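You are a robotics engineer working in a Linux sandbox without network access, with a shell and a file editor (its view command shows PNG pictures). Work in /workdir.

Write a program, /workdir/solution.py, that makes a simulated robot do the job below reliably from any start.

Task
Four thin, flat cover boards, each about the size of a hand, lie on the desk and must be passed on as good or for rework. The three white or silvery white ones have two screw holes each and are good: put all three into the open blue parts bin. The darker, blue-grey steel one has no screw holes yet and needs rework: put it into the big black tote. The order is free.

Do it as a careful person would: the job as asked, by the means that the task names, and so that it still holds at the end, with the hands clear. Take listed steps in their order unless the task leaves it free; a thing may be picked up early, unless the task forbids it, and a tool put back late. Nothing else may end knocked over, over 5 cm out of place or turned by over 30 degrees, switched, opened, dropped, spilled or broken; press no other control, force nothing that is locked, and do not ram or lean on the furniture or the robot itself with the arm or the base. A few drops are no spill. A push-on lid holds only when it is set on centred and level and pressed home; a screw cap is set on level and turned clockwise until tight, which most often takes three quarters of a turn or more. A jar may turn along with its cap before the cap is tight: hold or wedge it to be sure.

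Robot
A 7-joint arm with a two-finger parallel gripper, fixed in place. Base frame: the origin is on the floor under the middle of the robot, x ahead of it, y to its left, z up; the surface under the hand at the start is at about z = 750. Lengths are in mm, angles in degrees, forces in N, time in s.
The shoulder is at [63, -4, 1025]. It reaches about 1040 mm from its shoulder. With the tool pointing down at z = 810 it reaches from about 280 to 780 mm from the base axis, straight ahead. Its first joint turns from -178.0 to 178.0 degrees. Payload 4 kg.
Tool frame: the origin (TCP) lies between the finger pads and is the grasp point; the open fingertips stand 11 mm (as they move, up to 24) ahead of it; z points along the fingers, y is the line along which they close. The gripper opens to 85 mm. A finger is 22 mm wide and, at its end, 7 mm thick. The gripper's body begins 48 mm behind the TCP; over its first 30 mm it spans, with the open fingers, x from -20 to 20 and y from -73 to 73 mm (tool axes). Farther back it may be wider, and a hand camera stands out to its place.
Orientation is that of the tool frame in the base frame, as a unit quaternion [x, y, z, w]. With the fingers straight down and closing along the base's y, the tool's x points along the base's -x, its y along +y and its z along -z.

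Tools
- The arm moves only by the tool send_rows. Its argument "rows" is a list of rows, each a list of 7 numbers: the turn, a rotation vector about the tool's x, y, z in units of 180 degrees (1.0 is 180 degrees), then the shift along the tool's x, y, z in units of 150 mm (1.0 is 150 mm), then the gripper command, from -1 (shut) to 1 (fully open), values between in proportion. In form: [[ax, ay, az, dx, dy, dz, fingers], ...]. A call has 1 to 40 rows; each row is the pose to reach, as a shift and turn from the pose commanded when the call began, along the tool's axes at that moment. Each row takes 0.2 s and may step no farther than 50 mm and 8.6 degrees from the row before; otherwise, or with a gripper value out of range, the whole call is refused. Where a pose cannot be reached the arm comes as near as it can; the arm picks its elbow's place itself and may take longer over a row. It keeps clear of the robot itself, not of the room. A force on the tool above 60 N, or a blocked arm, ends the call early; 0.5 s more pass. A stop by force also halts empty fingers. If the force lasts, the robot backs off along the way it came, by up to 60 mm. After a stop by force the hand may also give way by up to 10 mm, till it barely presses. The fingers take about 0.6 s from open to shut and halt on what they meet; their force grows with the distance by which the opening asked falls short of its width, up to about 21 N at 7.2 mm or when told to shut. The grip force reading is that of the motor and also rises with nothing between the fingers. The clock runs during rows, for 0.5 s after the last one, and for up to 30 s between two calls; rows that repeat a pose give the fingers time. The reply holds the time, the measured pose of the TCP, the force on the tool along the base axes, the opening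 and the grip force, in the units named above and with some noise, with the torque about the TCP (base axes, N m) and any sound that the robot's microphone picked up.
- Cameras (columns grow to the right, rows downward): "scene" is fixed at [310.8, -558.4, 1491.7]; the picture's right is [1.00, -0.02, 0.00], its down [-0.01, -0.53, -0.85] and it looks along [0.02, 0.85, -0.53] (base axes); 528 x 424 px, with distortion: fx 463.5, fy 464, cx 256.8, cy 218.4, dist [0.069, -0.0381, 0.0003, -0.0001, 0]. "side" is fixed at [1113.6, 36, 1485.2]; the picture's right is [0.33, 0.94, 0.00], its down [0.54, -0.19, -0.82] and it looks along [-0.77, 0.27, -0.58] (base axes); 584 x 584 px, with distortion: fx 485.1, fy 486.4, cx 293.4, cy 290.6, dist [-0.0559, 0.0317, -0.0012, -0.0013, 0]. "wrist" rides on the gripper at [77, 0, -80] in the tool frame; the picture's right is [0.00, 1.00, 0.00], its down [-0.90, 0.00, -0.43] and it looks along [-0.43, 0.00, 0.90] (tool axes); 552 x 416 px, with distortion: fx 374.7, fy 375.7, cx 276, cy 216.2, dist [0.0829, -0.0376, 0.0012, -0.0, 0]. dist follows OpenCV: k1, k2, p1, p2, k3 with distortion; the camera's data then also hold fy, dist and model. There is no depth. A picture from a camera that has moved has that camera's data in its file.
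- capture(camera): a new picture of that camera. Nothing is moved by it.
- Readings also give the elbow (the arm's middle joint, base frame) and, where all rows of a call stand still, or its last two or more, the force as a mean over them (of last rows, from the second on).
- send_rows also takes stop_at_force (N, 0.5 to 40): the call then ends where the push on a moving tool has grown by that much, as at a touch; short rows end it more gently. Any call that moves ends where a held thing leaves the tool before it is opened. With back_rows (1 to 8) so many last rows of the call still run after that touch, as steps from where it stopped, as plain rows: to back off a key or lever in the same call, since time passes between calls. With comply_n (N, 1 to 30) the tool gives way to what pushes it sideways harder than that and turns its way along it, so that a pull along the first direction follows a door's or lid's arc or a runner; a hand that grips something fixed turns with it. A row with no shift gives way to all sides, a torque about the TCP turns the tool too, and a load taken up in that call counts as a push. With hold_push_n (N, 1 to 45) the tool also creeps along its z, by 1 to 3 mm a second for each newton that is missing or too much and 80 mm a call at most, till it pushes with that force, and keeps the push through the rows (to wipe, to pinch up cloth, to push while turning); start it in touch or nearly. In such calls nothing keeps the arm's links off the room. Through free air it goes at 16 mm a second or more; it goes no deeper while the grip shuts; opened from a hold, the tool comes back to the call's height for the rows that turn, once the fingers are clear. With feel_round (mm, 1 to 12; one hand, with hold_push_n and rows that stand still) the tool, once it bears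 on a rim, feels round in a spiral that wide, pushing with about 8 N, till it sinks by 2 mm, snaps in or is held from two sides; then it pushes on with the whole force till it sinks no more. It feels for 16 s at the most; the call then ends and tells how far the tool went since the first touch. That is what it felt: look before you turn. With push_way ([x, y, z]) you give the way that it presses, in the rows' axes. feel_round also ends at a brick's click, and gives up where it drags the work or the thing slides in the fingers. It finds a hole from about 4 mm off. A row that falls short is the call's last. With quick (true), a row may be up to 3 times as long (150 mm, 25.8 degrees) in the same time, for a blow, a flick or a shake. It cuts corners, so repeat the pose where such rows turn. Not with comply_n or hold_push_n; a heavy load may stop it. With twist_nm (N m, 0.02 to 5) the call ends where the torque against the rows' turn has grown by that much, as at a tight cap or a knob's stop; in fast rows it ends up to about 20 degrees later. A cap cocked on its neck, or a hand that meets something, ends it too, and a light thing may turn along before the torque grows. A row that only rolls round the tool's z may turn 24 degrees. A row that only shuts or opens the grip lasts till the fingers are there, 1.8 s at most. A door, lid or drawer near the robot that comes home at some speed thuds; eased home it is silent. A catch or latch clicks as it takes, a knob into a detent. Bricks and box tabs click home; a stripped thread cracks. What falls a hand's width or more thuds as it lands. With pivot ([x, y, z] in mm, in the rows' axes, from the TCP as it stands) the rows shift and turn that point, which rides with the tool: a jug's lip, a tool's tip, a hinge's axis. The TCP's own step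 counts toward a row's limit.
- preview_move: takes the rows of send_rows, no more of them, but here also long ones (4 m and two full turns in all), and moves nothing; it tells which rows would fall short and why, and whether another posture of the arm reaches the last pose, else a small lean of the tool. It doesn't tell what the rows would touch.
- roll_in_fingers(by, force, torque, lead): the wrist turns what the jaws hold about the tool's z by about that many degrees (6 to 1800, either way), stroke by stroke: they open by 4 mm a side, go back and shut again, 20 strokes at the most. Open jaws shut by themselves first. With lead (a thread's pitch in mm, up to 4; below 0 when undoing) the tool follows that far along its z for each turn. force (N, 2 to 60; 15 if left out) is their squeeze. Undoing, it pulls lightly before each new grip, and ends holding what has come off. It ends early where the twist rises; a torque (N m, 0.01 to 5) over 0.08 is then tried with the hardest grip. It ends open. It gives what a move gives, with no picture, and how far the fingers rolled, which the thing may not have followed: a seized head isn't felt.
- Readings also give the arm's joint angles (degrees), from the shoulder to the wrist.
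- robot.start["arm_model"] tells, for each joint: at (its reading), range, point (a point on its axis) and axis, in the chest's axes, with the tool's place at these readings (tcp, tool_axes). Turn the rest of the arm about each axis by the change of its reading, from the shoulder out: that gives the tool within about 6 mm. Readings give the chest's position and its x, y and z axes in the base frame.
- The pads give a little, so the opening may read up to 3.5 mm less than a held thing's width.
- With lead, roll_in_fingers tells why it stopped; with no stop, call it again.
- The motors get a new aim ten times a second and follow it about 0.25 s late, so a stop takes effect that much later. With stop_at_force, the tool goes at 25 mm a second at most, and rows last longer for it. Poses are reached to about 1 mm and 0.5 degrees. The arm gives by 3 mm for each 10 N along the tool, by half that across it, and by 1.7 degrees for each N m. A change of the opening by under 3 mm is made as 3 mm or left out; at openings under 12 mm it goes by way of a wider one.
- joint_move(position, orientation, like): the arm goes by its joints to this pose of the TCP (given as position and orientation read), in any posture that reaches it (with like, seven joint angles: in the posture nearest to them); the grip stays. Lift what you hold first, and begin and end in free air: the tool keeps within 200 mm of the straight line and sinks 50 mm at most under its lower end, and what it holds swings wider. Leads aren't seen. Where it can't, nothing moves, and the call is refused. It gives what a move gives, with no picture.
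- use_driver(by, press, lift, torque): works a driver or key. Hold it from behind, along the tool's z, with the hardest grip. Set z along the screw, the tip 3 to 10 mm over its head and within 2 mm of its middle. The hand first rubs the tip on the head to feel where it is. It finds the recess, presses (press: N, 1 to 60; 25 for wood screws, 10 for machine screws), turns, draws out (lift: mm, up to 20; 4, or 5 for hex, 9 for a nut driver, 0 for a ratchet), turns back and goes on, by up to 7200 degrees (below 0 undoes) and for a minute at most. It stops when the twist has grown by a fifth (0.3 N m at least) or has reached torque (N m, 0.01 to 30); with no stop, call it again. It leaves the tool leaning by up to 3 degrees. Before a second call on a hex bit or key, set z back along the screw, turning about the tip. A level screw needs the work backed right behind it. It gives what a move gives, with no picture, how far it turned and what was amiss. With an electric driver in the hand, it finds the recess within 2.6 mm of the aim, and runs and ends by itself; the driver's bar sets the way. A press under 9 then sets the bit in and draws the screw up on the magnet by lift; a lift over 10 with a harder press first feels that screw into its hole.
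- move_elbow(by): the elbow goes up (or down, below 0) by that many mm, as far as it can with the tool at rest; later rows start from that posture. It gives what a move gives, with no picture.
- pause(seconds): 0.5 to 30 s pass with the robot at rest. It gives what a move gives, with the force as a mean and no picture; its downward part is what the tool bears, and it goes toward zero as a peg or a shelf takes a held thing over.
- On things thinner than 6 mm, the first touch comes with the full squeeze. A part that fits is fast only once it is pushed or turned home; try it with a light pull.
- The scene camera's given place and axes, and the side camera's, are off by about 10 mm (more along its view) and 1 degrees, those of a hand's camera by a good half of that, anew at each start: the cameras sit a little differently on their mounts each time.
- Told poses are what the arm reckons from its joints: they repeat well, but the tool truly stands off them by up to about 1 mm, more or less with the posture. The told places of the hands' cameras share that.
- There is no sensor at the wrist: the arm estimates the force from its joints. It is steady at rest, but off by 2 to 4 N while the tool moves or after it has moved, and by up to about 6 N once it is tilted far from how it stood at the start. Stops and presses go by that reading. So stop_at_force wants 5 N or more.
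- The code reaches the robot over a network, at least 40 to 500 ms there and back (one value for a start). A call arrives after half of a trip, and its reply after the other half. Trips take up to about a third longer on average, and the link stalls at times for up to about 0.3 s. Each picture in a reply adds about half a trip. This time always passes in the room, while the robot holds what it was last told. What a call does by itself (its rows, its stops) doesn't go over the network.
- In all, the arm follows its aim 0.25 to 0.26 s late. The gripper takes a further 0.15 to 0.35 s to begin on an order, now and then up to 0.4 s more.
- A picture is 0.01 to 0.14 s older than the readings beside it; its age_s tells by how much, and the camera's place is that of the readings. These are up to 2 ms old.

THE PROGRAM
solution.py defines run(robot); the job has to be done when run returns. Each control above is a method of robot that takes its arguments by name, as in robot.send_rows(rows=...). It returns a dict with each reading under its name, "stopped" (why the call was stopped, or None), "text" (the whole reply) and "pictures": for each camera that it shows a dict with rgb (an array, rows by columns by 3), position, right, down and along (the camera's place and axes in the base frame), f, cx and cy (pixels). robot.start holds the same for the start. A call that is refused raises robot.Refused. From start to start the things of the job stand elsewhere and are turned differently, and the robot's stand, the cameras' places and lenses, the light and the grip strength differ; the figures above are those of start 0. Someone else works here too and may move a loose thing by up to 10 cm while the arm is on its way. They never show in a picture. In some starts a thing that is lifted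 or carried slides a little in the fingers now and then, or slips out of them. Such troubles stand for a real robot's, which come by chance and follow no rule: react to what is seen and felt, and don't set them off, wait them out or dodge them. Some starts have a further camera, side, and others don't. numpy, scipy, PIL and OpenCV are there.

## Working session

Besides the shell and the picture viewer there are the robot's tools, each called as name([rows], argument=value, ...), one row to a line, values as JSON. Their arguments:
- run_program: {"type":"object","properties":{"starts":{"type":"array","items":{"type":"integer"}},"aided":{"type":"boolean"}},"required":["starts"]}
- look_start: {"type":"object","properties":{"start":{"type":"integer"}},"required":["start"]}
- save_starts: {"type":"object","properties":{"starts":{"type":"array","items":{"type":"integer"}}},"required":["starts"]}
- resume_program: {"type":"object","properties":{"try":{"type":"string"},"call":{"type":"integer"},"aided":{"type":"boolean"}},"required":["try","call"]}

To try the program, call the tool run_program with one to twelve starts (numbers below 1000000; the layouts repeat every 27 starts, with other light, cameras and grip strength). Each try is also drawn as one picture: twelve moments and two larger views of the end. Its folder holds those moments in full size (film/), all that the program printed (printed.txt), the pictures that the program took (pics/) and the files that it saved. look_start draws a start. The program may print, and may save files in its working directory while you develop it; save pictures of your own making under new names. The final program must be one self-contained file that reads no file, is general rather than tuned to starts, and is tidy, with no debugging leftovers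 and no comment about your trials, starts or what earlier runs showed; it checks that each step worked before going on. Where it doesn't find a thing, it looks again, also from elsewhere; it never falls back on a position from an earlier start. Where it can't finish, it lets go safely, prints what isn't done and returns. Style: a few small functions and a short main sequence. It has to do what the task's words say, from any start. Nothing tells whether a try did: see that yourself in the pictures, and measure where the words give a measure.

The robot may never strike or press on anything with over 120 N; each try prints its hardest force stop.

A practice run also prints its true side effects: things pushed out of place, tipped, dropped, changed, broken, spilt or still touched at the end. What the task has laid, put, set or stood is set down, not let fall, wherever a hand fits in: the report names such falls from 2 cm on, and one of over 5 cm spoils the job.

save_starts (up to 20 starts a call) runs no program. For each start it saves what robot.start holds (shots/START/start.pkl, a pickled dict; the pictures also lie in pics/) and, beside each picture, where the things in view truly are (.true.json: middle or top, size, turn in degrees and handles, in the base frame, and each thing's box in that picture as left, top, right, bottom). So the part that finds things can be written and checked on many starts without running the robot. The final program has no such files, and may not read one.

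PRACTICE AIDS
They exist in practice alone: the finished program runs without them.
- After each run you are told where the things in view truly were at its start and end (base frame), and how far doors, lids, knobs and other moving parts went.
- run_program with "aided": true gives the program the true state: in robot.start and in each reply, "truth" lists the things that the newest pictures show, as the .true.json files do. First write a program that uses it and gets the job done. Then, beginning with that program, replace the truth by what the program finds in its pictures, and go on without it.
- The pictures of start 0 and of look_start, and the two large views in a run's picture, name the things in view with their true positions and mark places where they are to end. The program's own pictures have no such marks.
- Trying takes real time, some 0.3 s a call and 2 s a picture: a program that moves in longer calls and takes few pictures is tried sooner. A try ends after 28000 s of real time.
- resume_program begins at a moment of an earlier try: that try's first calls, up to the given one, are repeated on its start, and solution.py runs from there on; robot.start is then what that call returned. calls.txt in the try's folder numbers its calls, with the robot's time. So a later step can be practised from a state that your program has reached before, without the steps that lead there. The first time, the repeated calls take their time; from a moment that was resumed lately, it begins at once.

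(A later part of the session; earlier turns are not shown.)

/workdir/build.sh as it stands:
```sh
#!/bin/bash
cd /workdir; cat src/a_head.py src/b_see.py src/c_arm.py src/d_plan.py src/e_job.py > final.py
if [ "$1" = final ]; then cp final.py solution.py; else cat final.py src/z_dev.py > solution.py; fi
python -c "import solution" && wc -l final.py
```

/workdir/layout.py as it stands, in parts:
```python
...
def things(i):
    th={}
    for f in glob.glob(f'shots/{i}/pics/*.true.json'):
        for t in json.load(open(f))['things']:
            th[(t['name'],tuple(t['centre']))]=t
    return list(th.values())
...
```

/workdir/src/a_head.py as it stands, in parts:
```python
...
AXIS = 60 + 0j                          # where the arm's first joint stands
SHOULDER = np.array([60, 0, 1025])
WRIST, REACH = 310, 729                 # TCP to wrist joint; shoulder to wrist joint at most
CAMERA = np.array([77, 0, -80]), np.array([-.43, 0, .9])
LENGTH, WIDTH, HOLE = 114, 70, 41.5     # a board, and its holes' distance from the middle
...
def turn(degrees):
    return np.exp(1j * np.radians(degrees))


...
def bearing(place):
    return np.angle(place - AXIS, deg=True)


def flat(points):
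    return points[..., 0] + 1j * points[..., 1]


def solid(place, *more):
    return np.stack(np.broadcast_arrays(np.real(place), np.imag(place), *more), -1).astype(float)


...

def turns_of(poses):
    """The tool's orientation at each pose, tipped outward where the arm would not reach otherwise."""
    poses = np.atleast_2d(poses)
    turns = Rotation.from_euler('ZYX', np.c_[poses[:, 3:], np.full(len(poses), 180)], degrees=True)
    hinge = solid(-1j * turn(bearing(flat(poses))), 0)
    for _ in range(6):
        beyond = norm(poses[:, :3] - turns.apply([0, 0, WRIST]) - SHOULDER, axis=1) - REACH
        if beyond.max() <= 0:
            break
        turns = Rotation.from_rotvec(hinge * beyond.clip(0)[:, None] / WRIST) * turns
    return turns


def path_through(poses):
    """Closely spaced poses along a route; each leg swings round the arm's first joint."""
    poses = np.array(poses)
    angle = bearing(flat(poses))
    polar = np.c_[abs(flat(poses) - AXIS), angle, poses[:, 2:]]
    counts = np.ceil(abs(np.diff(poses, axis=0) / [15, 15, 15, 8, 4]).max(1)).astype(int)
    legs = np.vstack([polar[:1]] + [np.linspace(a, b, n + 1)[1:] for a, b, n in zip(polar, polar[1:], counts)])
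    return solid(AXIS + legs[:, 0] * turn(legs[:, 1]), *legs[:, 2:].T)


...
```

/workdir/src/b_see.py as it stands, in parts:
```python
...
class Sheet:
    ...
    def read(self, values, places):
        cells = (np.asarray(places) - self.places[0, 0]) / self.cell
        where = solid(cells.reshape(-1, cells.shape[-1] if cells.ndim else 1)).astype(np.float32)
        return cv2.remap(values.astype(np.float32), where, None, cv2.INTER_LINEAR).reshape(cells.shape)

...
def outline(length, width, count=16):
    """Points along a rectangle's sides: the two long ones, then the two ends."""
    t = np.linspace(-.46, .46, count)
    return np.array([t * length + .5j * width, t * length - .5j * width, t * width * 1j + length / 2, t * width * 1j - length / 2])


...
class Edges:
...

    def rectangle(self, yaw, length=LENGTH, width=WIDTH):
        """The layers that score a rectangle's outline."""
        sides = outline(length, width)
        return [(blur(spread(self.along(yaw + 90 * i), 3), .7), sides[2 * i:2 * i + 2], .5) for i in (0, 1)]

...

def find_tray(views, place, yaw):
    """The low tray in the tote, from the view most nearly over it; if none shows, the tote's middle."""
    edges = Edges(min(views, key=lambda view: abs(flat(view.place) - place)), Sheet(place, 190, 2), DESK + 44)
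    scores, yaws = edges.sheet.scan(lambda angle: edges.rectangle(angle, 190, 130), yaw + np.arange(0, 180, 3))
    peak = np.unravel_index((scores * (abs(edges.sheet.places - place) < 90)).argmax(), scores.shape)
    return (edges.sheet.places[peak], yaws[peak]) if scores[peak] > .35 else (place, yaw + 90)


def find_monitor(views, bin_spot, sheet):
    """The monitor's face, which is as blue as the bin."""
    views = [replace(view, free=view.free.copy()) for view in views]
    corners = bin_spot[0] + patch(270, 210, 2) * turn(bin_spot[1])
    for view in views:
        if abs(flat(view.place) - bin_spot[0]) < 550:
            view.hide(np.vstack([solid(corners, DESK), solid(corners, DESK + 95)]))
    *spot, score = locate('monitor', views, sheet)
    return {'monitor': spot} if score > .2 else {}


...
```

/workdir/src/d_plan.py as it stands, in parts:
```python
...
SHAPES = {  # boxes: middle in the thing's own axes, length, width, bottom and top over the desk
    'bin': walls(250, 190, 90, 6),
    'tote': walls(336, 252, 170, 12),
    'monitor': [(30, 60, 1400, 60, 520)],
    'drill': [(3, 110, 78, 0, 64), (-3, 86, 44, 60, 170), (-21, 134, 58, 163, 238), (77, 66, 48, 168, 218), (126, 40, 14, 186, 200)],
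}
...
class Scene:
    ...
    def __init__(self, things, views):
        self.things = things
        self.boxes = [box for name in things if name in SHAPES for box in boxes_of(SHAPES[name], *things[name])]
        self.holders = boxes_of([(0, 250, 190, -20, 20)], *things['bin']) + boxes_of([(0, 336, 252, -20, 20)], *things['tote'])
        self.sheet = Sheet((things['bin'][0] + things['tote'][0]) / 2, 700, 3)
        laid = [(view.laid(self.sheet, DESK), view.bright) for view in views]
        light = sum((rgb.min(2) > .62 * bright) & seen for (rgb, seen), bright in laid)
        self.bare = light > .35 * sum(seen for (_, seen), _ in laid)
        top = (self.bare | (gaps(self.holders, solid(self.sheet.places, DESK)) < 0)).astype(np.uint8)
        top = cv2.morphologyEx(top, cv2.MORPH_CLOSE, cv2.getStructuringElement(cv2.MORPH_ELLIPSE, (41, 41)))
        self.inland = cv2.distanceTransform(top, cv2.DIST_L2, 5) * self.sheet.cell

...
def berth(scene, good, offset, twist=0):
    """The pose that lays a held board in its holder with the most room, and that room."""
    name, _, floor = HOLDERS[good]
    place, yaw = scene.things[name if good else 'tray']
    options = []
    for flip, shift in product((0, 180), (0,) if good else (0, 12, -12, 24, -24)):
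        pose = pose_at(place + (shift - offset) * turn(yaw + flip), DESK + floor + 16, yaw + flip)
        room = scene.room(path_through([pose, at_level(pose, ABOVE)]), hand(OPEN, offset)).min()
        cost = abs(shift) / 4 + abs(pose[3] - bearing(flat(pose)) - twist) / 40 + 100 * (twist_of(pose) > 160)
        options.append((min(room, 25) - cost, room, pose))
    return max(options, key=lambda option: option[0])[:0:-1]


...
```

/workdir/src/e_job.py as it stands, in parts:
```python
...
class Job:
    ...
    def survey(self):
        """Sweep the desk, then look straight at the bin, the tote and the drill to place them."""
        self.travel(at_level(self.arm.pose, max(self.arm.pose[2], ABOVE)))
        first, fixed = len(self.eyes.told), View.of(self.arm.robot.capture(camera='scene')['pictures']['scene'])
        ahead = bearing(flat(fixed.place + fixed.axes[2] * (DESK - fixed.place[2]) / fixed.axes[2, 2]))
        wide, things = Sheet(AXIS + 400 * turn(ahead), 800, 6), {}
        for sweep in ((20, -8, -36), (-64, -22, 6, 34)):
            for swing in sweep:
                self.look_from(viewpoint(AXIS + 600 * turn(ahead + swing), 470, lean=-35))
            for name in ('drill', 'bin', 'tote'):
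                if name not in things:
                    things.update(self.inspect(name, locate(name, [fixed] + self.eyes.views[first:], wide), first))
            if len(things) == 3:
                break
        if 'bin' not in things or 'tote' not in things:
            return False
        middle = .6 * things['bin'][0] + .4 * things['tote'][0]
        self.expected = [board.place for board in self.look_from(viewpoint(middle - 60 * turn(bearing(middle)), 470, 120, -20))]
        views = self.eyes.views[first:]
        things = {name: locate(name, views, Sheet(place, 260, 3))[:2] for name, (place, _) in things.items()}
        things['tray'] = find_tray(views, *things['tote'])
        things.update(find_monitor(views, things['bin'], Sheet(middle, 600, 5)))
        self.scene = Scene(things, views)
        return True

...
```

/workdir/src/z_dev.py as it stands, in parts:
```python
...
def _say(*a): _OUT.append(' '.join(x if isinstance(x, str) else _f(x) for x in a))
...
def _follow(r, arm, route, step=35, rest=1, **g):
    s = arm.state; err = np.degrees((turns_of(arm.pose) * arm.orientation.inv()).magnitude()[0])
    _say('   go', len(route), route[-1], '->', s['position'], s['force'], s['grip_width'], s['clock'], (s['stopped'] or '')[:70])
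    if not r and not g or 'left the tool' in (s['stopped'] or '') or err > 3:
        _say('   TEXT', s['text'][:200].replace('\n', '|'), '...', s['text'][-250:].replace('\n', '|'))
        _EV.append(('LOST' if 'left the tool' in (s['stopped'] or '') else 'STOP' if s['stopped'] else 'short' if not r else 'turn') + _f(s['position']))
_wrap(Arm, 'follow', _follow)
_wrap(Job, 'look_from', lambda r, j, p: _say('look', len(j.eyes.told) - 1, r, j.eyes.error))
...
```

```bash
cd /workdir && python - <<'EOF'
s=open('src/a_head.py').read()
i=s.index('def turns_of'); j=s.index('def path_through')
s=s[:i]+'''def turns_of(poses):
    """The tool's orientation at each pose, tipped outward where the arm could not reach or bend so far."""
    poses = np.atleast_2d(poses)
    turns = Rotation.from_euler('ZYX', np.c_[poses[:, 3:], np.full(len(poses), 180)], degrees=True)
    hinge = solid(-1j * turn(bearing(flat(poses))), 0)
    for _ in range(6):
        fingers = turns.apply([0, 0, 1])
        wrist = poses[:, :3] - WRIST * fingers - SHOULDER
        span = norm(wrist, axis=1)
        slope = np.arcsin(wrist[:, 2] / span) - np.arccos(((FOREARM ** 2 + span ** 2 - UPPER_ARM ** 2) / (2 * FOREARM * span)).clip(-1, 1))
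        bend = np.arccos((solid(turn(bearing(flat(wrist) + AXIS)) * np.cos(slope), np.sin(slope)) * fingers).sum(1))
        excess = np.maximum((span - REACH) / WRIST, (bend - np.radians(110)) / 2).clip(0)
        if not excess.any():
            break
        turns = Rotation.from_rotvec(hinge * excess[:, None]) * turns
    return turns


'''+s[j:]
s=s.replace("WRIST, REACH = 310, 729                 # TCP to wrist joint; shoulder to wrist joint at most","UPPER_ARM, FOREARM, WRIST = 421, 314, 310\nREACH = 729                             # from the shoulder to the wrist joint")
open('src/a_head.py','w').write(s)
s=open('src/b_see.py').read()
i=s.index('def find_tray'); j=s.index('def find_monitor'); s=s[:i]+s[j:]
s=s.replace('''    def rectangle(self, yaw, length=LENGTH, width=WIDTH):
        """The layers that score a rectangle's outline."""
        sides = outline(length, width)''','''    def rectangle(self, yaw):
        """The layers that score a board's outline."""
        sides = outline(LENGTH, WIDTH)''')
open('src/b_see.py','w').write(s)
s=open('src/d_plan.py').read()
s=s.replace("place, yaw = scene.things[name if good else 'tray']","place, yaw = scene.things[name]")
s=s.replace("product((0, 180), (0,) if good else (0, 12, -12, 24, -24))","product((0, 180) if good else (90, 270), (0,) if good else (0, 12, -12, 24, -24))")
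s=s.replace("for name in things if name in SHAPES for box","for name in things for box")
open('src/d_plan.py','w').write(s)
s=open('src/e_job.py').read()
s=s.replace("        things['tray'] = find_tray(views, *things['tote'])\n","").replace("470, 120, -20)","470, 120, -10)")
open('src/e_job.py','w').write(s)
s=open('src/z_dev.py').read()
s=s.replace("_say('   TEXT', s['text'][:200].replace('\\n', '|'), '...', s['text'][-250:].replace('\\n', '|'))","_say('   TEXT', s['joint angles'], [l for l in s['text'].split('\\n') if 'row' in l])").replace("[-900:]","[-500:]")
open('src/z_dev.py','w').write(s)
EOF
./build.sh
```

```text
842 final.py
```

run_program(starts=[7,8,21])

```text
start 7: the program ran to its end; ended at 250 s after 106 calls; force stops 0; side effects: none; picture: runs/015_start7/film.png
truly, at the start (base frame, mm): blank cover plate middle [467.0, 414.0, 752.0], turned -136.0 degrees; cover plates bin middle [760.0, 265.0, 795.0], turned -135.0 degrees; steel blank plate middle [508.0, 575.0, 751.0], turned -46.0 degrees; black storage tote middle [110.0, 739.0, 835.0], turned -132.0 degrees; blank cover plate middle [594.0, 424.0, 752.0], turned -135.0 degrees; blank cover plate middle [453.0, 264.0, 752.0], turned -113.0 degrees; heat shrink sleeve middle [221.0, 550.0, 752.0], turned -43.0 degrees; heat shrink sleeve middle [276.0, 506.0, 752.0], turned -69.0 degrees; heat shrink sleeve middle [233.0, 566.0, 752.0], turned -47.0 degrees
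truly, at the end (base frame, mm): blank cover plate middle [761.0, 262.0, 761.0], turned 44.0 degrees; cover plates bin middle [760.0, 265.0, 795.0], turned -135.0 degrees; steel blank plate middle [119.0, 733.0, 758.0], turned 138.0 degrees; black storage tote middle [110.0, 739.0, 835.0], turned -132.0 degrees; blank cover plate middle [759.0, 263.0, 756.0], turned -137.0 degrees; blank cover plate middle [763.0, 264.0, 766.0], turned 43.0 degrees; purple cordless drill chuck middle [590.0, 185.0, 943.0], turned to -0.0 degrees (shut 0.0, open 360.0); camera monitor middle [769.0, 493.0, 1000.0], turned -45.0 degrees; heat shrink sleeve middle [312.0, 555.0, 752.0], turned -81.0 degrees; heat shrink sleeve middle [300.0, 539.0, 752.0], turned -77.0 degrees; purple cordless drill direction switch middle [673.0, 116.0, 975.0], turned to 20.0 degrees (shut -20.0, open 20.0); heat shrink sleeve middle [288.0, 523.0, 752.0], turned -73.0 degrees; heat shrink sleeve middle [276.0, 506.0, 752.0], turned -69.0 degrees; black test lead middle [301.0, 580.0, 752.0]; purple cordless drill middle [655.0, 130.0, 883.0], turned -130.0 degrees; heat shrink sleeve middle [257.0, 599.0, 752.0], turned -55.0 degrees
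truly, parts that move: telephone one key slides from 0 (shut) to 3 (open) mm: -0 at the start, -0 to -0 on the way, -0 at the end; telephone four key slides from 0 (shut) to 3 (open) mm: -0 at the start, -0 to -0 on the way, -0 at the end; telephone seven key slides from 0 (shut) to 3 (open) mm: -0 at the start, -0 to -0 on the way, -0 at the end; telephone two key slides from 0 (shut) to 3 (open) mm: -0 at the start, -0 to -0 on the way, -0 at the end; telephone five key slides from 0 (shut) to 3 (open) mm: -0 at the start, -0 to -0 on the way, -0 at the end; purple cordless drill chuck turns from 0 (shut) to 360 (open) degrees: -0 at the start, -0 to -0 on the way, -0 at the end; purple cordless drill direction switch turns from -20 (shut) to 20 (open) degrees: 20 at the start, 20 to 20 on the way, 20 at the end; stubby impact driver chuck turns from 0 (shut) to 360 (open) degrees: -0 at the start, -0 to -0 on the way, -0 at the end
survey pickw put2 MISSw pickw put6 short[486 558 1049] slide picks put2 pickw put13 cpu33

start 8: the program ran to its end; ended at 217 s after 96 calls; force stops 0; side effects: none; picture: runs/015_start8/film.png
truly, at the start (base frame, mm): blank cover plate middle [344.0, 463.0, 752.0], turned -54.0 degrees; cover plates bin middle [689.0, 265.0, 795.0], turned -135.0 degrees; steel blank plate middle [417.0, 530.0, 751.0], turned -45.0 degrees; black storage tote middle [39.0, 739.0, 835.0], turned -132.0 degrees; blank cover plate middle [522.0, 458.0, 752.0], turned -137.0 degrees; blank cover plate middle [443.0, 231.0, 752.0], turned 66.0 degrees; heat shrink sleeve middle [150.0, 550.0, 752.0], turned -43.0 degrees; heat shrink sleeve middle [205.0, 506.0, 752.0], turned -69.0 degrees; heat shrink sleeve middle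 [162.0, 566.0, 752.0], turned -47.0 degrees
truly, at the end (base frame, mm): blank cover plate middle [693.0, 266.0, 756.0], turned -135.0 degrees; cover plates bin middle [690.0, 266.0, 795.0], turned -135.0 degrees; steel blank plate middle [32.0, 749.0, 758.0], turned -41.0 degrees; black storage tote middle [39.0, 739.0, 835.0], turned -132.0 degrees; blank cover plate middle [694.0, 264.0, 761.0], turned -135.0 degrees; blank cover plate middle [693.0, 265.0, 766.0], turned 45.0 degrees; purple cordless drill chuck middle [519.0, 185.0, 943.0], turned to -0.0 degrees (shut 0.0, open 360.0); camera monitor middle [698.0, 493.0, 1000.0], turned -45.0 degrees; purple cordless drill direction switch middle [602.0, 116.0, 975.0], turned to 20.0 degrees (shut -20.0, open 20.0); heat shrink sleeve middle [241.0, 555.0, 752.0], turned -81.0 degrees; heat shrink sleeve middle [229.0, 539.0, 752.0], turned -77.0 degrees; heat shrink sleeve middle [217.0, 523.0, 752.0], turned -73.0 degrees; heat shrink sleeve middle [205.0, 506.0, 752.0], turned -69.0 degrees; purple cordless drill middle [585.0, 130.0, 883.0], turned -130.0 degrees; black test lead middle [230.0, 580.0, 752.0]; heat shrink sleeve middle [186.0, 599.0, 752.0], turned -55.0 degrees
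truly, parts that move: purple cordless drill chuck turns from 0 (shut) to 360 (open) degrees: -0 at the start, -0 to -0 on the way, -0 at the end; purple cordless drill direction switch turns from -20 (shut) to 20 (open) degrees: 20 at the start, 20 to 20 on the way, 20 at the end; stubby impact driver chuck turns from 0 (shut) to 360 (open) degrees: -0 at the start, -0 to -0 on the way, -0 at the end; monitor power key slides from 0 (shut) to 3 (open) mm: -0 at the start, -0 to -0 on the way, -0 at the end; telephone one key slides from 0 (shut) to 3 (open) mm: -0 at the start, -0 to -0 on the way, -0 at the end; telephone two key slides from 0 (shut) to 3 (open) mm: -0 at the start, -0 to -0 on the way, -0 at the end; telephone four key slides from 0 (shut) to 3 (open) mm: -0 at the start, -0 to -0 on the way, -0 at the end; telephone three key slides from 0 (shut) to 3 (open) mm: -0 at the start, -0 to -0 on the way, -0 at the end
survey pickw put1 pickw put6 picks put0 slide pickw put10 cpu32

start 21: the program ran to its end; ended at 235 s after 103 calls; force stops 0; side effects: none; picture: runs/015_start21/film.png
truly, at the start (base frame, mm): blank cover plate middle [287.0, 289.0, 752.0], turned -63.0 degrees; cover plates bin middle [689.0, 195.0, 795.0], turned -135.0 degrees; steel blank plate middle [390.0, 436.0, 751.0], turned 110.0 degrees; black storage tote middle [39.0, 668.0, 835.0], turned -132.0 degrees; blank cover plate middle [530.0, 368.0, 752.0], turned -141.0 degrees; blank cover plate middle [490.0, 138.0, 752.0], turned -56.0 degrees; heat shrink sleeve middle [205.0, 436.0, 752.0], turned -69.0 degrees; purple cordless drill chuck middle [519.0, 114.0, 943.0], turned to -0.0 degrees (shut 0.0, open 360.0); heat shrink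 sleeve middle [217.0, 452.0, 752.0], turned -73.0 degrees; heat shrink sleeve middle [229.0, 468.0, 752.0], turned -77.0 degrees; heat shrink sleeve middle [241.0, 484.0, 752.0], turned -81.0 degrees; heat shrink sleeve middle [150.0, 479.0, 752.0], turned -43.0 degrees; heat shrink sleeve middle [162.0, 496.0, 752.0], turned -47.0 degrees; black test lead middle [230.0, 509.0, 752.0]; heat shrink sleeve middle [174.0, 512.0, 752.0], turned -51.0 degrees; heat shrink sleeve middle [186.0, 528.0, 752.0], turned -55.0 degrees
truly, at the end (base frame, mm): blank cover plate middle [691.0, 195.0, 761.0], turned -135.0 degrees; cover plates bin middle [690.0, 195.0, 795.0], turned -135.0 degrees; steel blank plate middle [28.0, 678.0, 758.0], turned 138.0 degrees; black storage tote middle [39.0, 668.0, 835.0], turned -132.0 degrees; blank cover plate middle [694.0, 195.0, 756.0], turned -136.0 degrees; blank cover plate middle [692.0, 195.0, 766.0], turned -135.0 degrees; purple cordless drill chuck middle [519.0, 114.0, 943.0], turned to -0.0 degrees (shut 0.0, open 360.0); camera monitor middle [698.0, 423.0, 1000.0], turned -45.0 degrees; purple cordless drill direction switch middle [602.0, 45.0, 975.0], turned to 20.0 degrees (shut -20.0, open 20.0); heat shrink sleeve middle [241.0, 484.0, 752.0], turned -81.0 degrees; heat shrink sleeve middle [229.0, 468.0, 752.0], turned -77.0 degrees; heat shrink sleeve middle [217.0, 452.0, 752.0], turned -73.0 degrees; heat shrink sleeve middle [205.0, 436.0, 752.0], turned -69.0 degrees; black test lead middle [230.0, 509.0, 752.0]; purple cordless drill middle [585.0, 60.0, 883.0], turned -130.0 degrees; heat shrink sleeve middle [186.0, 528.0, 752.0], turned -55.0 degrees
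truly, parts that move: purple cordless drill chuck turns from 0 (shut) to 360 (open) degrees: -0 at the start, -0 to -0 on the way, -0 at the end; telephone one key slides from 0 (shut) to 3 (open) mm: -0 at the start, -0 to -0 on the way, -0 at the end; telephone four key slides from 0 (shut) to 3 (open) mm: -0 at the start, -0 to -0 on the way, -0 at the end; telephone two key slides from 0 (shut) to 3 (open) mm: -0 at the start, -0 to -0 on the way, -0 at the end; telephone seven key slides from 0 (shut) to 3 (open) mm: -0 at the start, -0 to -0 on the way, -0 at the end; telephone five key slides from 0 (shut) to 3 (open) mm: -0 at the start, -0 to -0 on the way, -0 at the end; telephone eight key slides from 0 (shut) to 3 (open) mm: -0 at the start, -0 to -0 on the way, -0 at the end; telephone three key slides from 0 (shut) to 3 (open) mm: -0 at the start, -0 to -0 on the way, -0 at the end
survey MISSw pickw put1 pickw put6 picks put1 slide pickw put10 cpu33
```

```bash
cd /workdir && cat final.py | sed -n 1,430p
```

```text
"""Sort four cover boards: those with screw holes go into the blue bin, the blank one into the black tote.

Places on the desk are complex numbers x + iy (base frame, mm). A hand pose is (x, y, z, yaw, lean):
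yaw is the heading of the hand's camera side, and a positive lean tips the wrist towards that side.
"""
from dataclasses import dataclass, replace
from itertools import combinations, product

import cv2
import numpy as np
from numpy.linalg import norm
from scipy.optimize import least_squares
from scipy.spatial.transform import Rotation, Slerp

DESK, ABOVE = 750, 1060                 # the desk's top, and a level over all that stands on it
AXIS = 60 + 0j                          # where the arm's first joint stands
SHOULDER = np.array([60, 0, 1025])
UPPER_ARM, FOREARM, WRIST = 421, 314, 310
REACH = 729                             # from the shoulder to the wrist joint
CAMERA = np.array([77, 0, -80]), np.array([-.43, 0, .9])
LENGTH, WIDTH, HOLE = 114, 70, 41.5     # a board, and its holes' distance from the middle
WIDE, OPEN, SHUT, NARROW = 85, 80, 58, 16


def turn(degrees):
    return np.exp(1j * np.radians(degrees))


def wrap(degrees, period=360):
    return (degrees + period / 2) % period - period / 2


def bearing(place):
    return np.angle(place - AXIS, deg=True)


def flat(points):
    return points[..., 0] + 1j * points[..., 1]


def solid(place, *more):
    return np.stack(np.broadcast_arrays(np.real(place), np.imag(place), *more), -1).astype(float)


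def pose_at(place, z, yaw, lean=0):
    """A hand pose, with the yaw within half a turn of the arm's own direction."""
    return solid(place, z, bearing(place) + wrap(yaw - bearing(place)), lean)


def turns_of(poses):
    """The tool's orientation at each pose, tipped outward where the arm could not reach or bend so far."""
    poses = np.atleast_2d(poses)
    turns = Rotation.from_euler('ZYX', np.c_[poses[:, 3:], np.full(len(poses), 180)], degrees=True)
    hinge = solid(-1j * turn(bearing(flat(poses))), 0)
    for _ in range(6):
        fingers = turns.apply([0, 0, 1])
        wrist = poses[:, :3] - WRIST * fingers - SHOULDER
        span = norm(wrist, axis=1)
        slope = np.arcsin(wrist[:, 2] / span) - np.arccos(((FOREARM ** 2 + span ** 2 - UPPER_ARM ** 2) / (2 * FOREARM * span)).clip(-1, 1))
        bend = np.arccos((solid(turn(bearing(flat(wrist) + AXIS)) * np.cos(slope), np.sin(slope)) * fingers).sum(1))
        excess = np.maximum((span - REACH) / WRIST, (bend - np.radians(110)) / 2).clip(0)
        if not excess.any():
            break
        turns = Rotation.from_rotvec(hinge * excess[:, None]) * turns
    return turns


def path_through(poses):
    """Closely spaced poses along a route; each leg swings round the arm's first joint."""
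    poses = np.array(poses)
    angle = bearing(flat(poses))
    polar = np.c_[abs(flat(poses) - AXIS), angle, poses[:, 2:]]
    counts = np.ceil(abs(np.diff(poses, axis=0) / [15, 15, 15, 8, 4]).max(1)).astype(int)
    legs = np.vstack([polar[:1]] + [np.linspace(a, b, n + 1)[1:] for a, b, n in zip(polar, polar[1:], counts)])
    return solid(AXIS + legs[:, 0] * turn(legs[:, 1]), *legs[:, 2:].T)


def viewpoint(place, height, twist=0, lean=-25, z=DESK):
    """The pose from which the hand's camera looks at a place at level z from that height above it."""
    yaw = bearing(place) + twist
    offset, along = Rotation.from_euler('ZYX', [yaw, lean, 180], degrees=True).apply(np.array(CAMERA))
    tcp = solid(place, z) + along * height / along[2] - offset
    return pose_at(flat(tcp), tcp[2], yaw, lean)


def at_level(pose, z):
    return np.r_[pose[:2], z, pose[3:]]


def backed(pose, distance):
    """The pose drawn back along the fingers."""
    return pose - np.r_[turns_of(pose).apply([0, 0, distance])[0], 0, 0]


def twist_of(pose):
    return abs(pose[3] - bearing(flat(pose)))


# ---------------------------------------------------------------- seeing

@dataclass
class View:
    """A picture, the camera that took it, and the pixels that no finger hides."""
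    rgb: np.ndarray
    lens: tuple
    place: np.ndarray
    axes: np.ndarray
    free: np.ndarray

    @classmethod
    def of(cls, picture):
        lens = picture['f'], picture.get('fy', picture['f']), picture['cx'], picture['cy'], *picture.get('dist', [0] * 5)
        axes = np.array([picture['right'], picture['down'], picture['along']])
        return cls(picture['rgb'], lens, np.array(picture['position']), axes, np.ones(picture['rgb'].shape[:2], np.uint8))

    def pixels(self, points):
        fx, fy, cx, cy, k1, k2, p1, p2, k3 = self.lens
        local = (points - self.place) @ self.axes.T
        x, y = (np.clip(local[..., i] / local[..., 2].clip(1), -1, 1) for i in (0, 1))
        r = x * x + y * y
        gain = 1 + r * (k1 + r * (k2 + r * k3))
        return np.stack([fx * (x * gain + 2 * p1 * x * y + p2 * (r + 2 * x * x)) + cx,
                         fy * (y * gain + 2 * p2 * x * y + p1 * (r + 2 * y * y)) + cy], -1).astype(np.float32)

    def laid(self, sheet, z):
        """The colours seen at a sheet's cells if it lies at height z, and which cells are in sight."""
        pixels = self.pixels(solid(sheet.places, z))
        colours = cv2.remap(self.rgb.astype(np.float32), pixels, None, cv2.INTER_LINEAR, borderMode=cv2.BORDER_REPLICATE)
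        return colours, cv2.remap(self.free, pixels, None, cv2.INTER_NEAREST) > 0

    @property
    def bright(self):
        """The brightness of the lightest large surface, which is the desk."""
        return np.percentile(self.rgb[self.free > 0], 90)

    def hide(self, points):
        cv2.fillConvexPoly(self.free, cv2.convexHull(self.pixels(points)).astype(np.int32), 0)

    def moved(self, error):
        """The same view from a camera that is shifted (mm) and turned (degrees) on its mount."""
        axes = Rotation.from_rotvec(error[3:], degrees=True).as_matrix() @ self.axes
        return replace(self, place=self.place + error[:3] @ self.axes, axes=axes)


class Sheet:
    """A square grid of places, on which patterns of sample points are matched against maps."""

    def __init__(self, middle, radius, cell):
        ticks = np.arange(-radius, radius, cell)
        self.cell, self.places = cell, middle + ticks + 1j * ticks[:, None]

    def read(self, values, places):
        cells = (np.asarray(places) - self.places[0, 0]) / self.cell
        where = solid(cells.reshape(-1, cells.shape[-1] if cells.ndim else 1)).astype(np.float32)
        return cv2.remap(values.astype(np.float32), where, None, cv2.INTER_LINEAR).reshape(cells.shape)

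    def scan(self, pattern, yaws):
        """For each cell, the best score of a pattern there, and the yaw that gives it."""
        scores = np.zeros((len(yaws), *self.places.shape), np.float32)
        for score, yaw in zip(scores, yaws):
            for values, points, weight in pattern(yaw):
                kernel = kernel_of(points * turn(yaw) / self.cell)
                score += weight * cv2.filter2D(values, -1, kernel, borderType=cv2.BORDER_CONSTANT)
        return scores.max(0), np.asarray(yaws)[scores.argmax(0)]

    def settle(self, layers, place, yaw, shift, swing):
        """Move a pattern to where it fits best nearby; return its place, yaw and score."""
        steps = np.array(list(product(np.linspace(-1, 1, 9), repeat=3)))
        for scale in (1, .3, .1):
            places, yaws = place + flat(steps) * shift * scale, yaw + steps[:, 2] * swing * scale
            scores = sum(weight * self.read(values, places[:, None] + points.ravel() * turn(yaws)[:, None]).mean(1)
                         for values, points, weight in layers) - 1e-4 * norm(steps, axis=1)
            place, yaw = places[scores.argmax()], yaws[scores.argmax()]
        return place, yaw, scores.max()


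def outline(length, width, count=16):
    """Points along a rectangle's sides: the two long ones, then the two ends."""
    t = np.linspace(-.46, .46, count)
    return np.array([t * length + .5j * width, t * length - .5j * width, t * width * 1j + length / 2, t * width * 1j - length / 2])


def patch(length, width, count=7):
    t = np.linspace(-.5, .5, count)
    return (t * length + 1j * width * t[:, None]).ravel()


def kernel_of(offsets):
    """A filter kernel that takes the mean over those offsets (in cells)."""
    cells = np.round(solid(offsets.ravel())).astype(int)
    half = abs(cells).max()
    kernel = np.zeros((2 * half + 1, 2 * half + 1), np.float32)
    np.add.at(kernel, (cells[:, 1] + half, cells[:, 0] + half), 1 / len(cells))
    return kernel


def blur(values, sigma):
    return cv2.GaussianBlur(values, (0, 0), sigma)


def spread(values, cells):
    return cv2.dilate(values.astype(np.float32), np.ones((cells, cells), np.uint8))


class Edges:
    """The straight, sharp edges of a picture, laid on a sheet at one height."""

    def __init__(self, view, sheet, z):
        self.sheet, self.maps = sheet, {}
        self.colours, seen = view.laid(sheet, z)
        self.seen = spread(~seen, 5) == 0
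        self.grain = max(.9, .9 * (view.place[2] - z) / view.lens[0] / sheet.cell)
        logs = np.log(self.colours + 20)
        shade = blur(np.dstack([logs.mean(2), 1.5 * (logs[..., 2] - logs[..., 0])]), self.grain)
        self.gy, self.gx = np.gradient(shade, axis=(0, 1)) * self.seen[..., None]
        self.strength = np.sqrt((self.gx ** 2 + self.gy ** 2).sum(2))
        self.bright = view.bright
        noise = np.percentile(self.strength[self.seen], 30) if self.seen.any() else 1
        self.scale = .55 * spread(self.strength, 2 * round(2 * self.grain) + 1) + .5 * noise + 1e-4

    def along(self, yaw):
        """How clearly, from 0 to 1, an edge runs through each cell in that direction."""
        yaw = 3 * round(yaw / 3) % 180
        if yaw not in self.maps:
            way = turn(yaw)
            line = kernel_of(np.linspace(-9, 9, 40) * way / self.sheet.cell)
            step = cv2.filter2D(self.gy * np.float32(way.real) - self.gx * np.float32(way.imag), -1, line)
            step = cv2.magnitude(*cv2.split(step))
            self.maps[yaw] = np.where(self.seen, (step - blur(step, 3 * self.grain)).clip(0) / self.scale, np.float32(UNSEEN))
        return self.maps[yaw]

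    def rectangle(self, yaw):
        """The layers that score a board's outline."""
        sides = outline(LENGTH, WIDTH)
        return [(blur(spread(self.along(yaw + 90 * i), 3), .7), sides[2 * i:2 * i + 2], .5) for i in (0, 1)]

    def spots(self, place, yaw):
        """Depth and place of the darkest small spot at each of a board's hole places that is in sight."""
        grey, size = blur(self.colours.mean(2), .7), 2 * round(5 / self.sheet.cell) + 1
        depth = 1 - grey / cv2.morphologyEx(grey, cv2.MORPH_CLOSE, np.ones((size, size), np.uint8)).clip(1)
        spots = []
        for expected in place + np.array([HOLE, -HOLE]) * turn(yaw):
            near = abs(self.sheet.places - expected) < 7
            if near.any() and self.seen[near].all():
                weights = (depth[near] - .4 * depth[near].max()).clip(0) + 1e-9
                spots.append((depth[near].max(), np.average(self.sheet.places[near], weights=weights)))
        return spots

    def marks(self, place, yaw):
        """How clearly each side of a board shows, for the sides that are in sight."""
        marks, slips = [], np.linspace(-2.5, 2.5, 11)[:, None]
        for side, across in zip(outline(LENGTH, WIDTH, 24), (1j, 1j, 1, 1)):
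            side = side[self.sheet.read(self.seen, place + side * turn(yaw)) > .99]
            if len(side) > 7:
                values = self.sheet.read(self.along(yaw + 90 * (across == 1)), place + (side + slips * across) * turn(yaw))
                marks.append(np.median(values, axis=1).max())
        return np.array(marks)

    def board(self, place, yaw, shift=4, swing=3):
        """The best guess at a board near that place and yaw; its score tells whether it is one."""
        place, yaw, _ = self.sheet.settle(self.rectangle(yaw), place, yaw, shift, swing)
        marks, spots = self.marks(place, yaw), self.spots(place, yaw)
        inside = place + patch(LENGTH - 20, WIDTH - 20, 11) * turn(yaw)
        light = np.median(self.sheet.read(self.colours.min(2), inside)) > .5 * self.bright
        smooth = np.percentile(self.sheet.read(self.strength, inside), 75) < .04
        score = np.prod(marks.clip(.05)) ** (1 / len(marks)) if len(marks) > 1 and spots and light and smooth else 0
        holes = np.array([spot for depth, spot in spots if depth > .11])
        if len(holes) == 2 and abs(abs(holes[0] - holes[1]) - 2 * HOLE) < 5:
            return Board(holes.mean(), yaw + wrap(np.angle(holes[0] - holes[1], deg=True) - yaw), True, 1.4 * score, holes)
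        good = bool(spots) and np.mean([depth for depth, _ in spots]) > .09
        return Board(place, yaw, good, score, whole=len(marks) == 4 and len(spots) == 2 and not good)


UNSEEN = .15


@dataclass
class Board:
    place: complex
    yaw: float
    good: bool
    score: float
    holes: np.ndarray = None
    whole: bool = True


def find_boards(view):
    """All boards that lie flat in the picture."""
    height = view.place[2] - DESK
    sheet = Sheet(flat(view.place - view.axes[2] * height / view.axes[2, 2]), min(.9 * height, 400), np.clip(height / 220, 1, 2))
    edges = Edges(view, sheet, DESK + 4)
    scores, yaws = sheet.scan(edges.rectangle, np.arange(0, 180, 3.))
    scores *= blur(edges.colours.min(2), 10 / sheet.cell) > .4 * edges.bright
    guesses, boards = [], []
    while len(guesses) < 20 and scores.max() > .3:
        peak = np.unravel_index(scores.argmax(), scores.shape)
        guesses.append(edges.board(sheet.places[peak], yaws[peak]))
        scores[abs(sheet.places - sheet.places[peak]) < (50 if guesses[-1].score > .65 else 12)] = 0
    for board in sorted(guesses, key=lambda board: -board.score):
        if board.whole and board.score > (.6 if board.good else .45) and all(abs(board.place - other.place) > 55 for other in boards):
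            boards.append(board)
    return boards


def mount_error(sightings):
    """How the hand's camera is off its told place, from screw holes seen in several pictures."""
    def on_desk(error):
        views = [view.moved(error) for view, _, _ in sightings]
        rays = [directions @ view.axes for view, (_, directions, _) in zip(views, sightings)]
        return np.array([flat(view.place + ray * (DESK + 5 - view.place[2]) / ray[:, 2:]) for view, ray in zip(views, rays)])

    def misfit(error):
        holes = on_desk(error)
        gaps = np.array([holes[i] - holes[j, ::order] for i, j, order in pairs]).ravel()
        return np.r_[gaps.real, gaps.imag, abs(holes[:, 0] - holes[:, 1]) - 2 * HOLE, error[:3] / 8, error[3:]]

    if not sightings:
        return np.zeros(6)
    told = on_desk(np.zeros(6))
    pairs = [(i, j, order) for i, j in combinations(range(len(told)), 2) for order in (1, -1)
             if sightings[i][2] == sightings[j][2] and abs(told[i] - told[j, ::order]).max() < 24]
    return least_squares(misfit, np.zeros(6), loss='soft_l1', f_scale=.7).x


def blue(rgb):
    return (rgb[..., 2] > 1.6 * rgb[..., 0] + 12) & (rgb[..., 2] > rgb[..., 1])


def purple(rgb):
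    return np.minimum(rgb[..., 0], rgb[..., 2]) > 1.25 * rgb[..., 1] + 6


def black(rgb):
    return rgb.max(-1) < 75


def rim(colour, z, length, width):
    return [(colour, z, outline(length - 10, width - 10), .5), (colour, z, outline(length + 10, width + 10), -.5),
            (colour, z, outline(length - 30, width - 30), .5), (colour, z, outline(length + 30, width + 30), -.5)]


LOOKS = {   # colour, height, points in the thing's own axes, weight
    'bin': rim(blue, DESK + 85, 250, 190),
    'tote': rim(black, DESK + 168, 336, 252),
    'monitor': [(blue, DESK + 85, patch(20, 600, 12) + 15, 1), (blue, DESK + 85, patch(20, 600, 12) - 15, -1)],
    'drill': [(purple, DESK + 193, patch(78, 46) - 24, .5), (purple, DESK + 193, outline(125, 68) - 14, -.5),
              (black, DESK + 193, patch(44, 22) + 82, .3), (black, DESK + 193, outline(44, 56)[:2] + 88, -.2),
              (purple, DESK + 55, patch(80, 54), .2)],
}


def locate(name, views, sheet):
    """Place, yaw and score of a thing: its colours must show at its points in all the views that see them."""
    maps = {}
    for colour, z in {layer[:2] for layer in LOOKS[name]}:
        laid = [view.laid(sheet, z) for view in views]
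        share = sum(colour(rgb) & seen for rgb, seen in laid) / (sum(seen for _, seen in laid) + .2)
        maps[colour, z] = blur((share ** 2).astype(np.float32), .7)
    layers = [(maps[colour, z], points, weight) for colour, z, points, weight in LOOKS[name]]
    scores, yaws = sheet.scan(lambda yaw: layers, np.arange(0, 360, 4.))
    peak = np.unravel_index((scores * (abs(abs(sheet.places - AXIS) - 650) < 250)).argmax(), scores.shape)
    return sheet.settle(layers, sheet.places[peak], yaws[peak], 2 * sheet.cell, 4)


INSPECT = {     # level looked at, camera's height over it, the hand's lean, fewest looks, score of a clear sight
    'bin': (DESK, 490, -35, 1, .45), 'tote': (DESK, 560, -35, 1, .45), 'drill': (DESK + 170, 310, -30, 2, .4),
}


def find_monitor(views, bin_spot, sheet):
    """The monitor's face, which is as blue as the bin."""
    views = [replace(view, free=view.free.copy()) for view in views]
    corners = bin_spot[0] + patch(270, 210, 2) * turn(bin_spot[1])
    for view in views:
        if abs(flat(view.place) - bin_spot[0]) < 550:
            view.hide(np.vstack([solid(corners, DESK), solid(corners, DESK + 95)]))
    *spot, score = locate('monitor', views, sheet)
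    return {'monitor': spot} if score > .2 else {}


def wrist_view(picture, state):
    view = View.of(picture)
    tool, half = Rotation.from_quat(state['orientation']), state['grip_width'] / 2
    for side in (1, -1):
        finger = [(x, side * (half + y), z) for x, y, z in product((-14, 14), (-4, 12), (20, -10))]
        finger += [(x, side * (half + y), -25) for x, y in product((-24, 24), (-4, 40))]
        view.hide(tool.apply(finger) + state['position'])
    view.free[:4] = 0
    return view


class Eyes:
    """The hand's camera, which calibrates itself on the screw holes that it sees."""

    def __init__(self, arm):
        self.arm, self.told, self.sightings, self.error, self.touches = arm, [], [], np.zeros(6), 0

    @property
    def views(self):
        return [view.moved(self.error) for view in self.told]

    def look(self):
        self.told.append(wrist_view(self.arm.robot.capture(camera='wrist')['pictures']['wrist'], self.arm.state))
        return self.told[-1].moved(self.error)

    def learn(self, boards):
        """Take in the holes of the newest picture; they are matched with those seen since a board was last touched."""
        view = self.told[-1].moved(self.error)
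        self.sightings += [(self.told[-1], (solid(board.holes, DESK + 4) - view.place) @ view.axes.T, self.touches)
                           for board in boards if board.holes is not None]
        self.error = mount_error(self.sightings)

    def track(self, board, shift, swing):
        """A fresh, close measurement of a board that should lie where it was last seen."""
        def measure(view):
            return Edges(view, Sheet(board.place, 90, 1), DESK + 4).board(board.place, board.yaw, shift, swing)
        self.learn([measure(self.look())])
        return measure(self.told[-1].moved(self.error))


class Arm:
    """Sends paths to the robot and keeps its last readings."""

    def __init__(self, robot):
        self.robot, self.state, self.opening = robot, robot.start, WIDE
        place, wound = flat(self.position), self.state['joint angles'][6]
        yaw = np.angle(flat(self.orientation.apply([1, 0, 0])), deg=True)
        self.pose = solid(place, self.position[2], yaw - 360 * round((yaw - bearing(place) - wound) / 360), 0)

    @property
```

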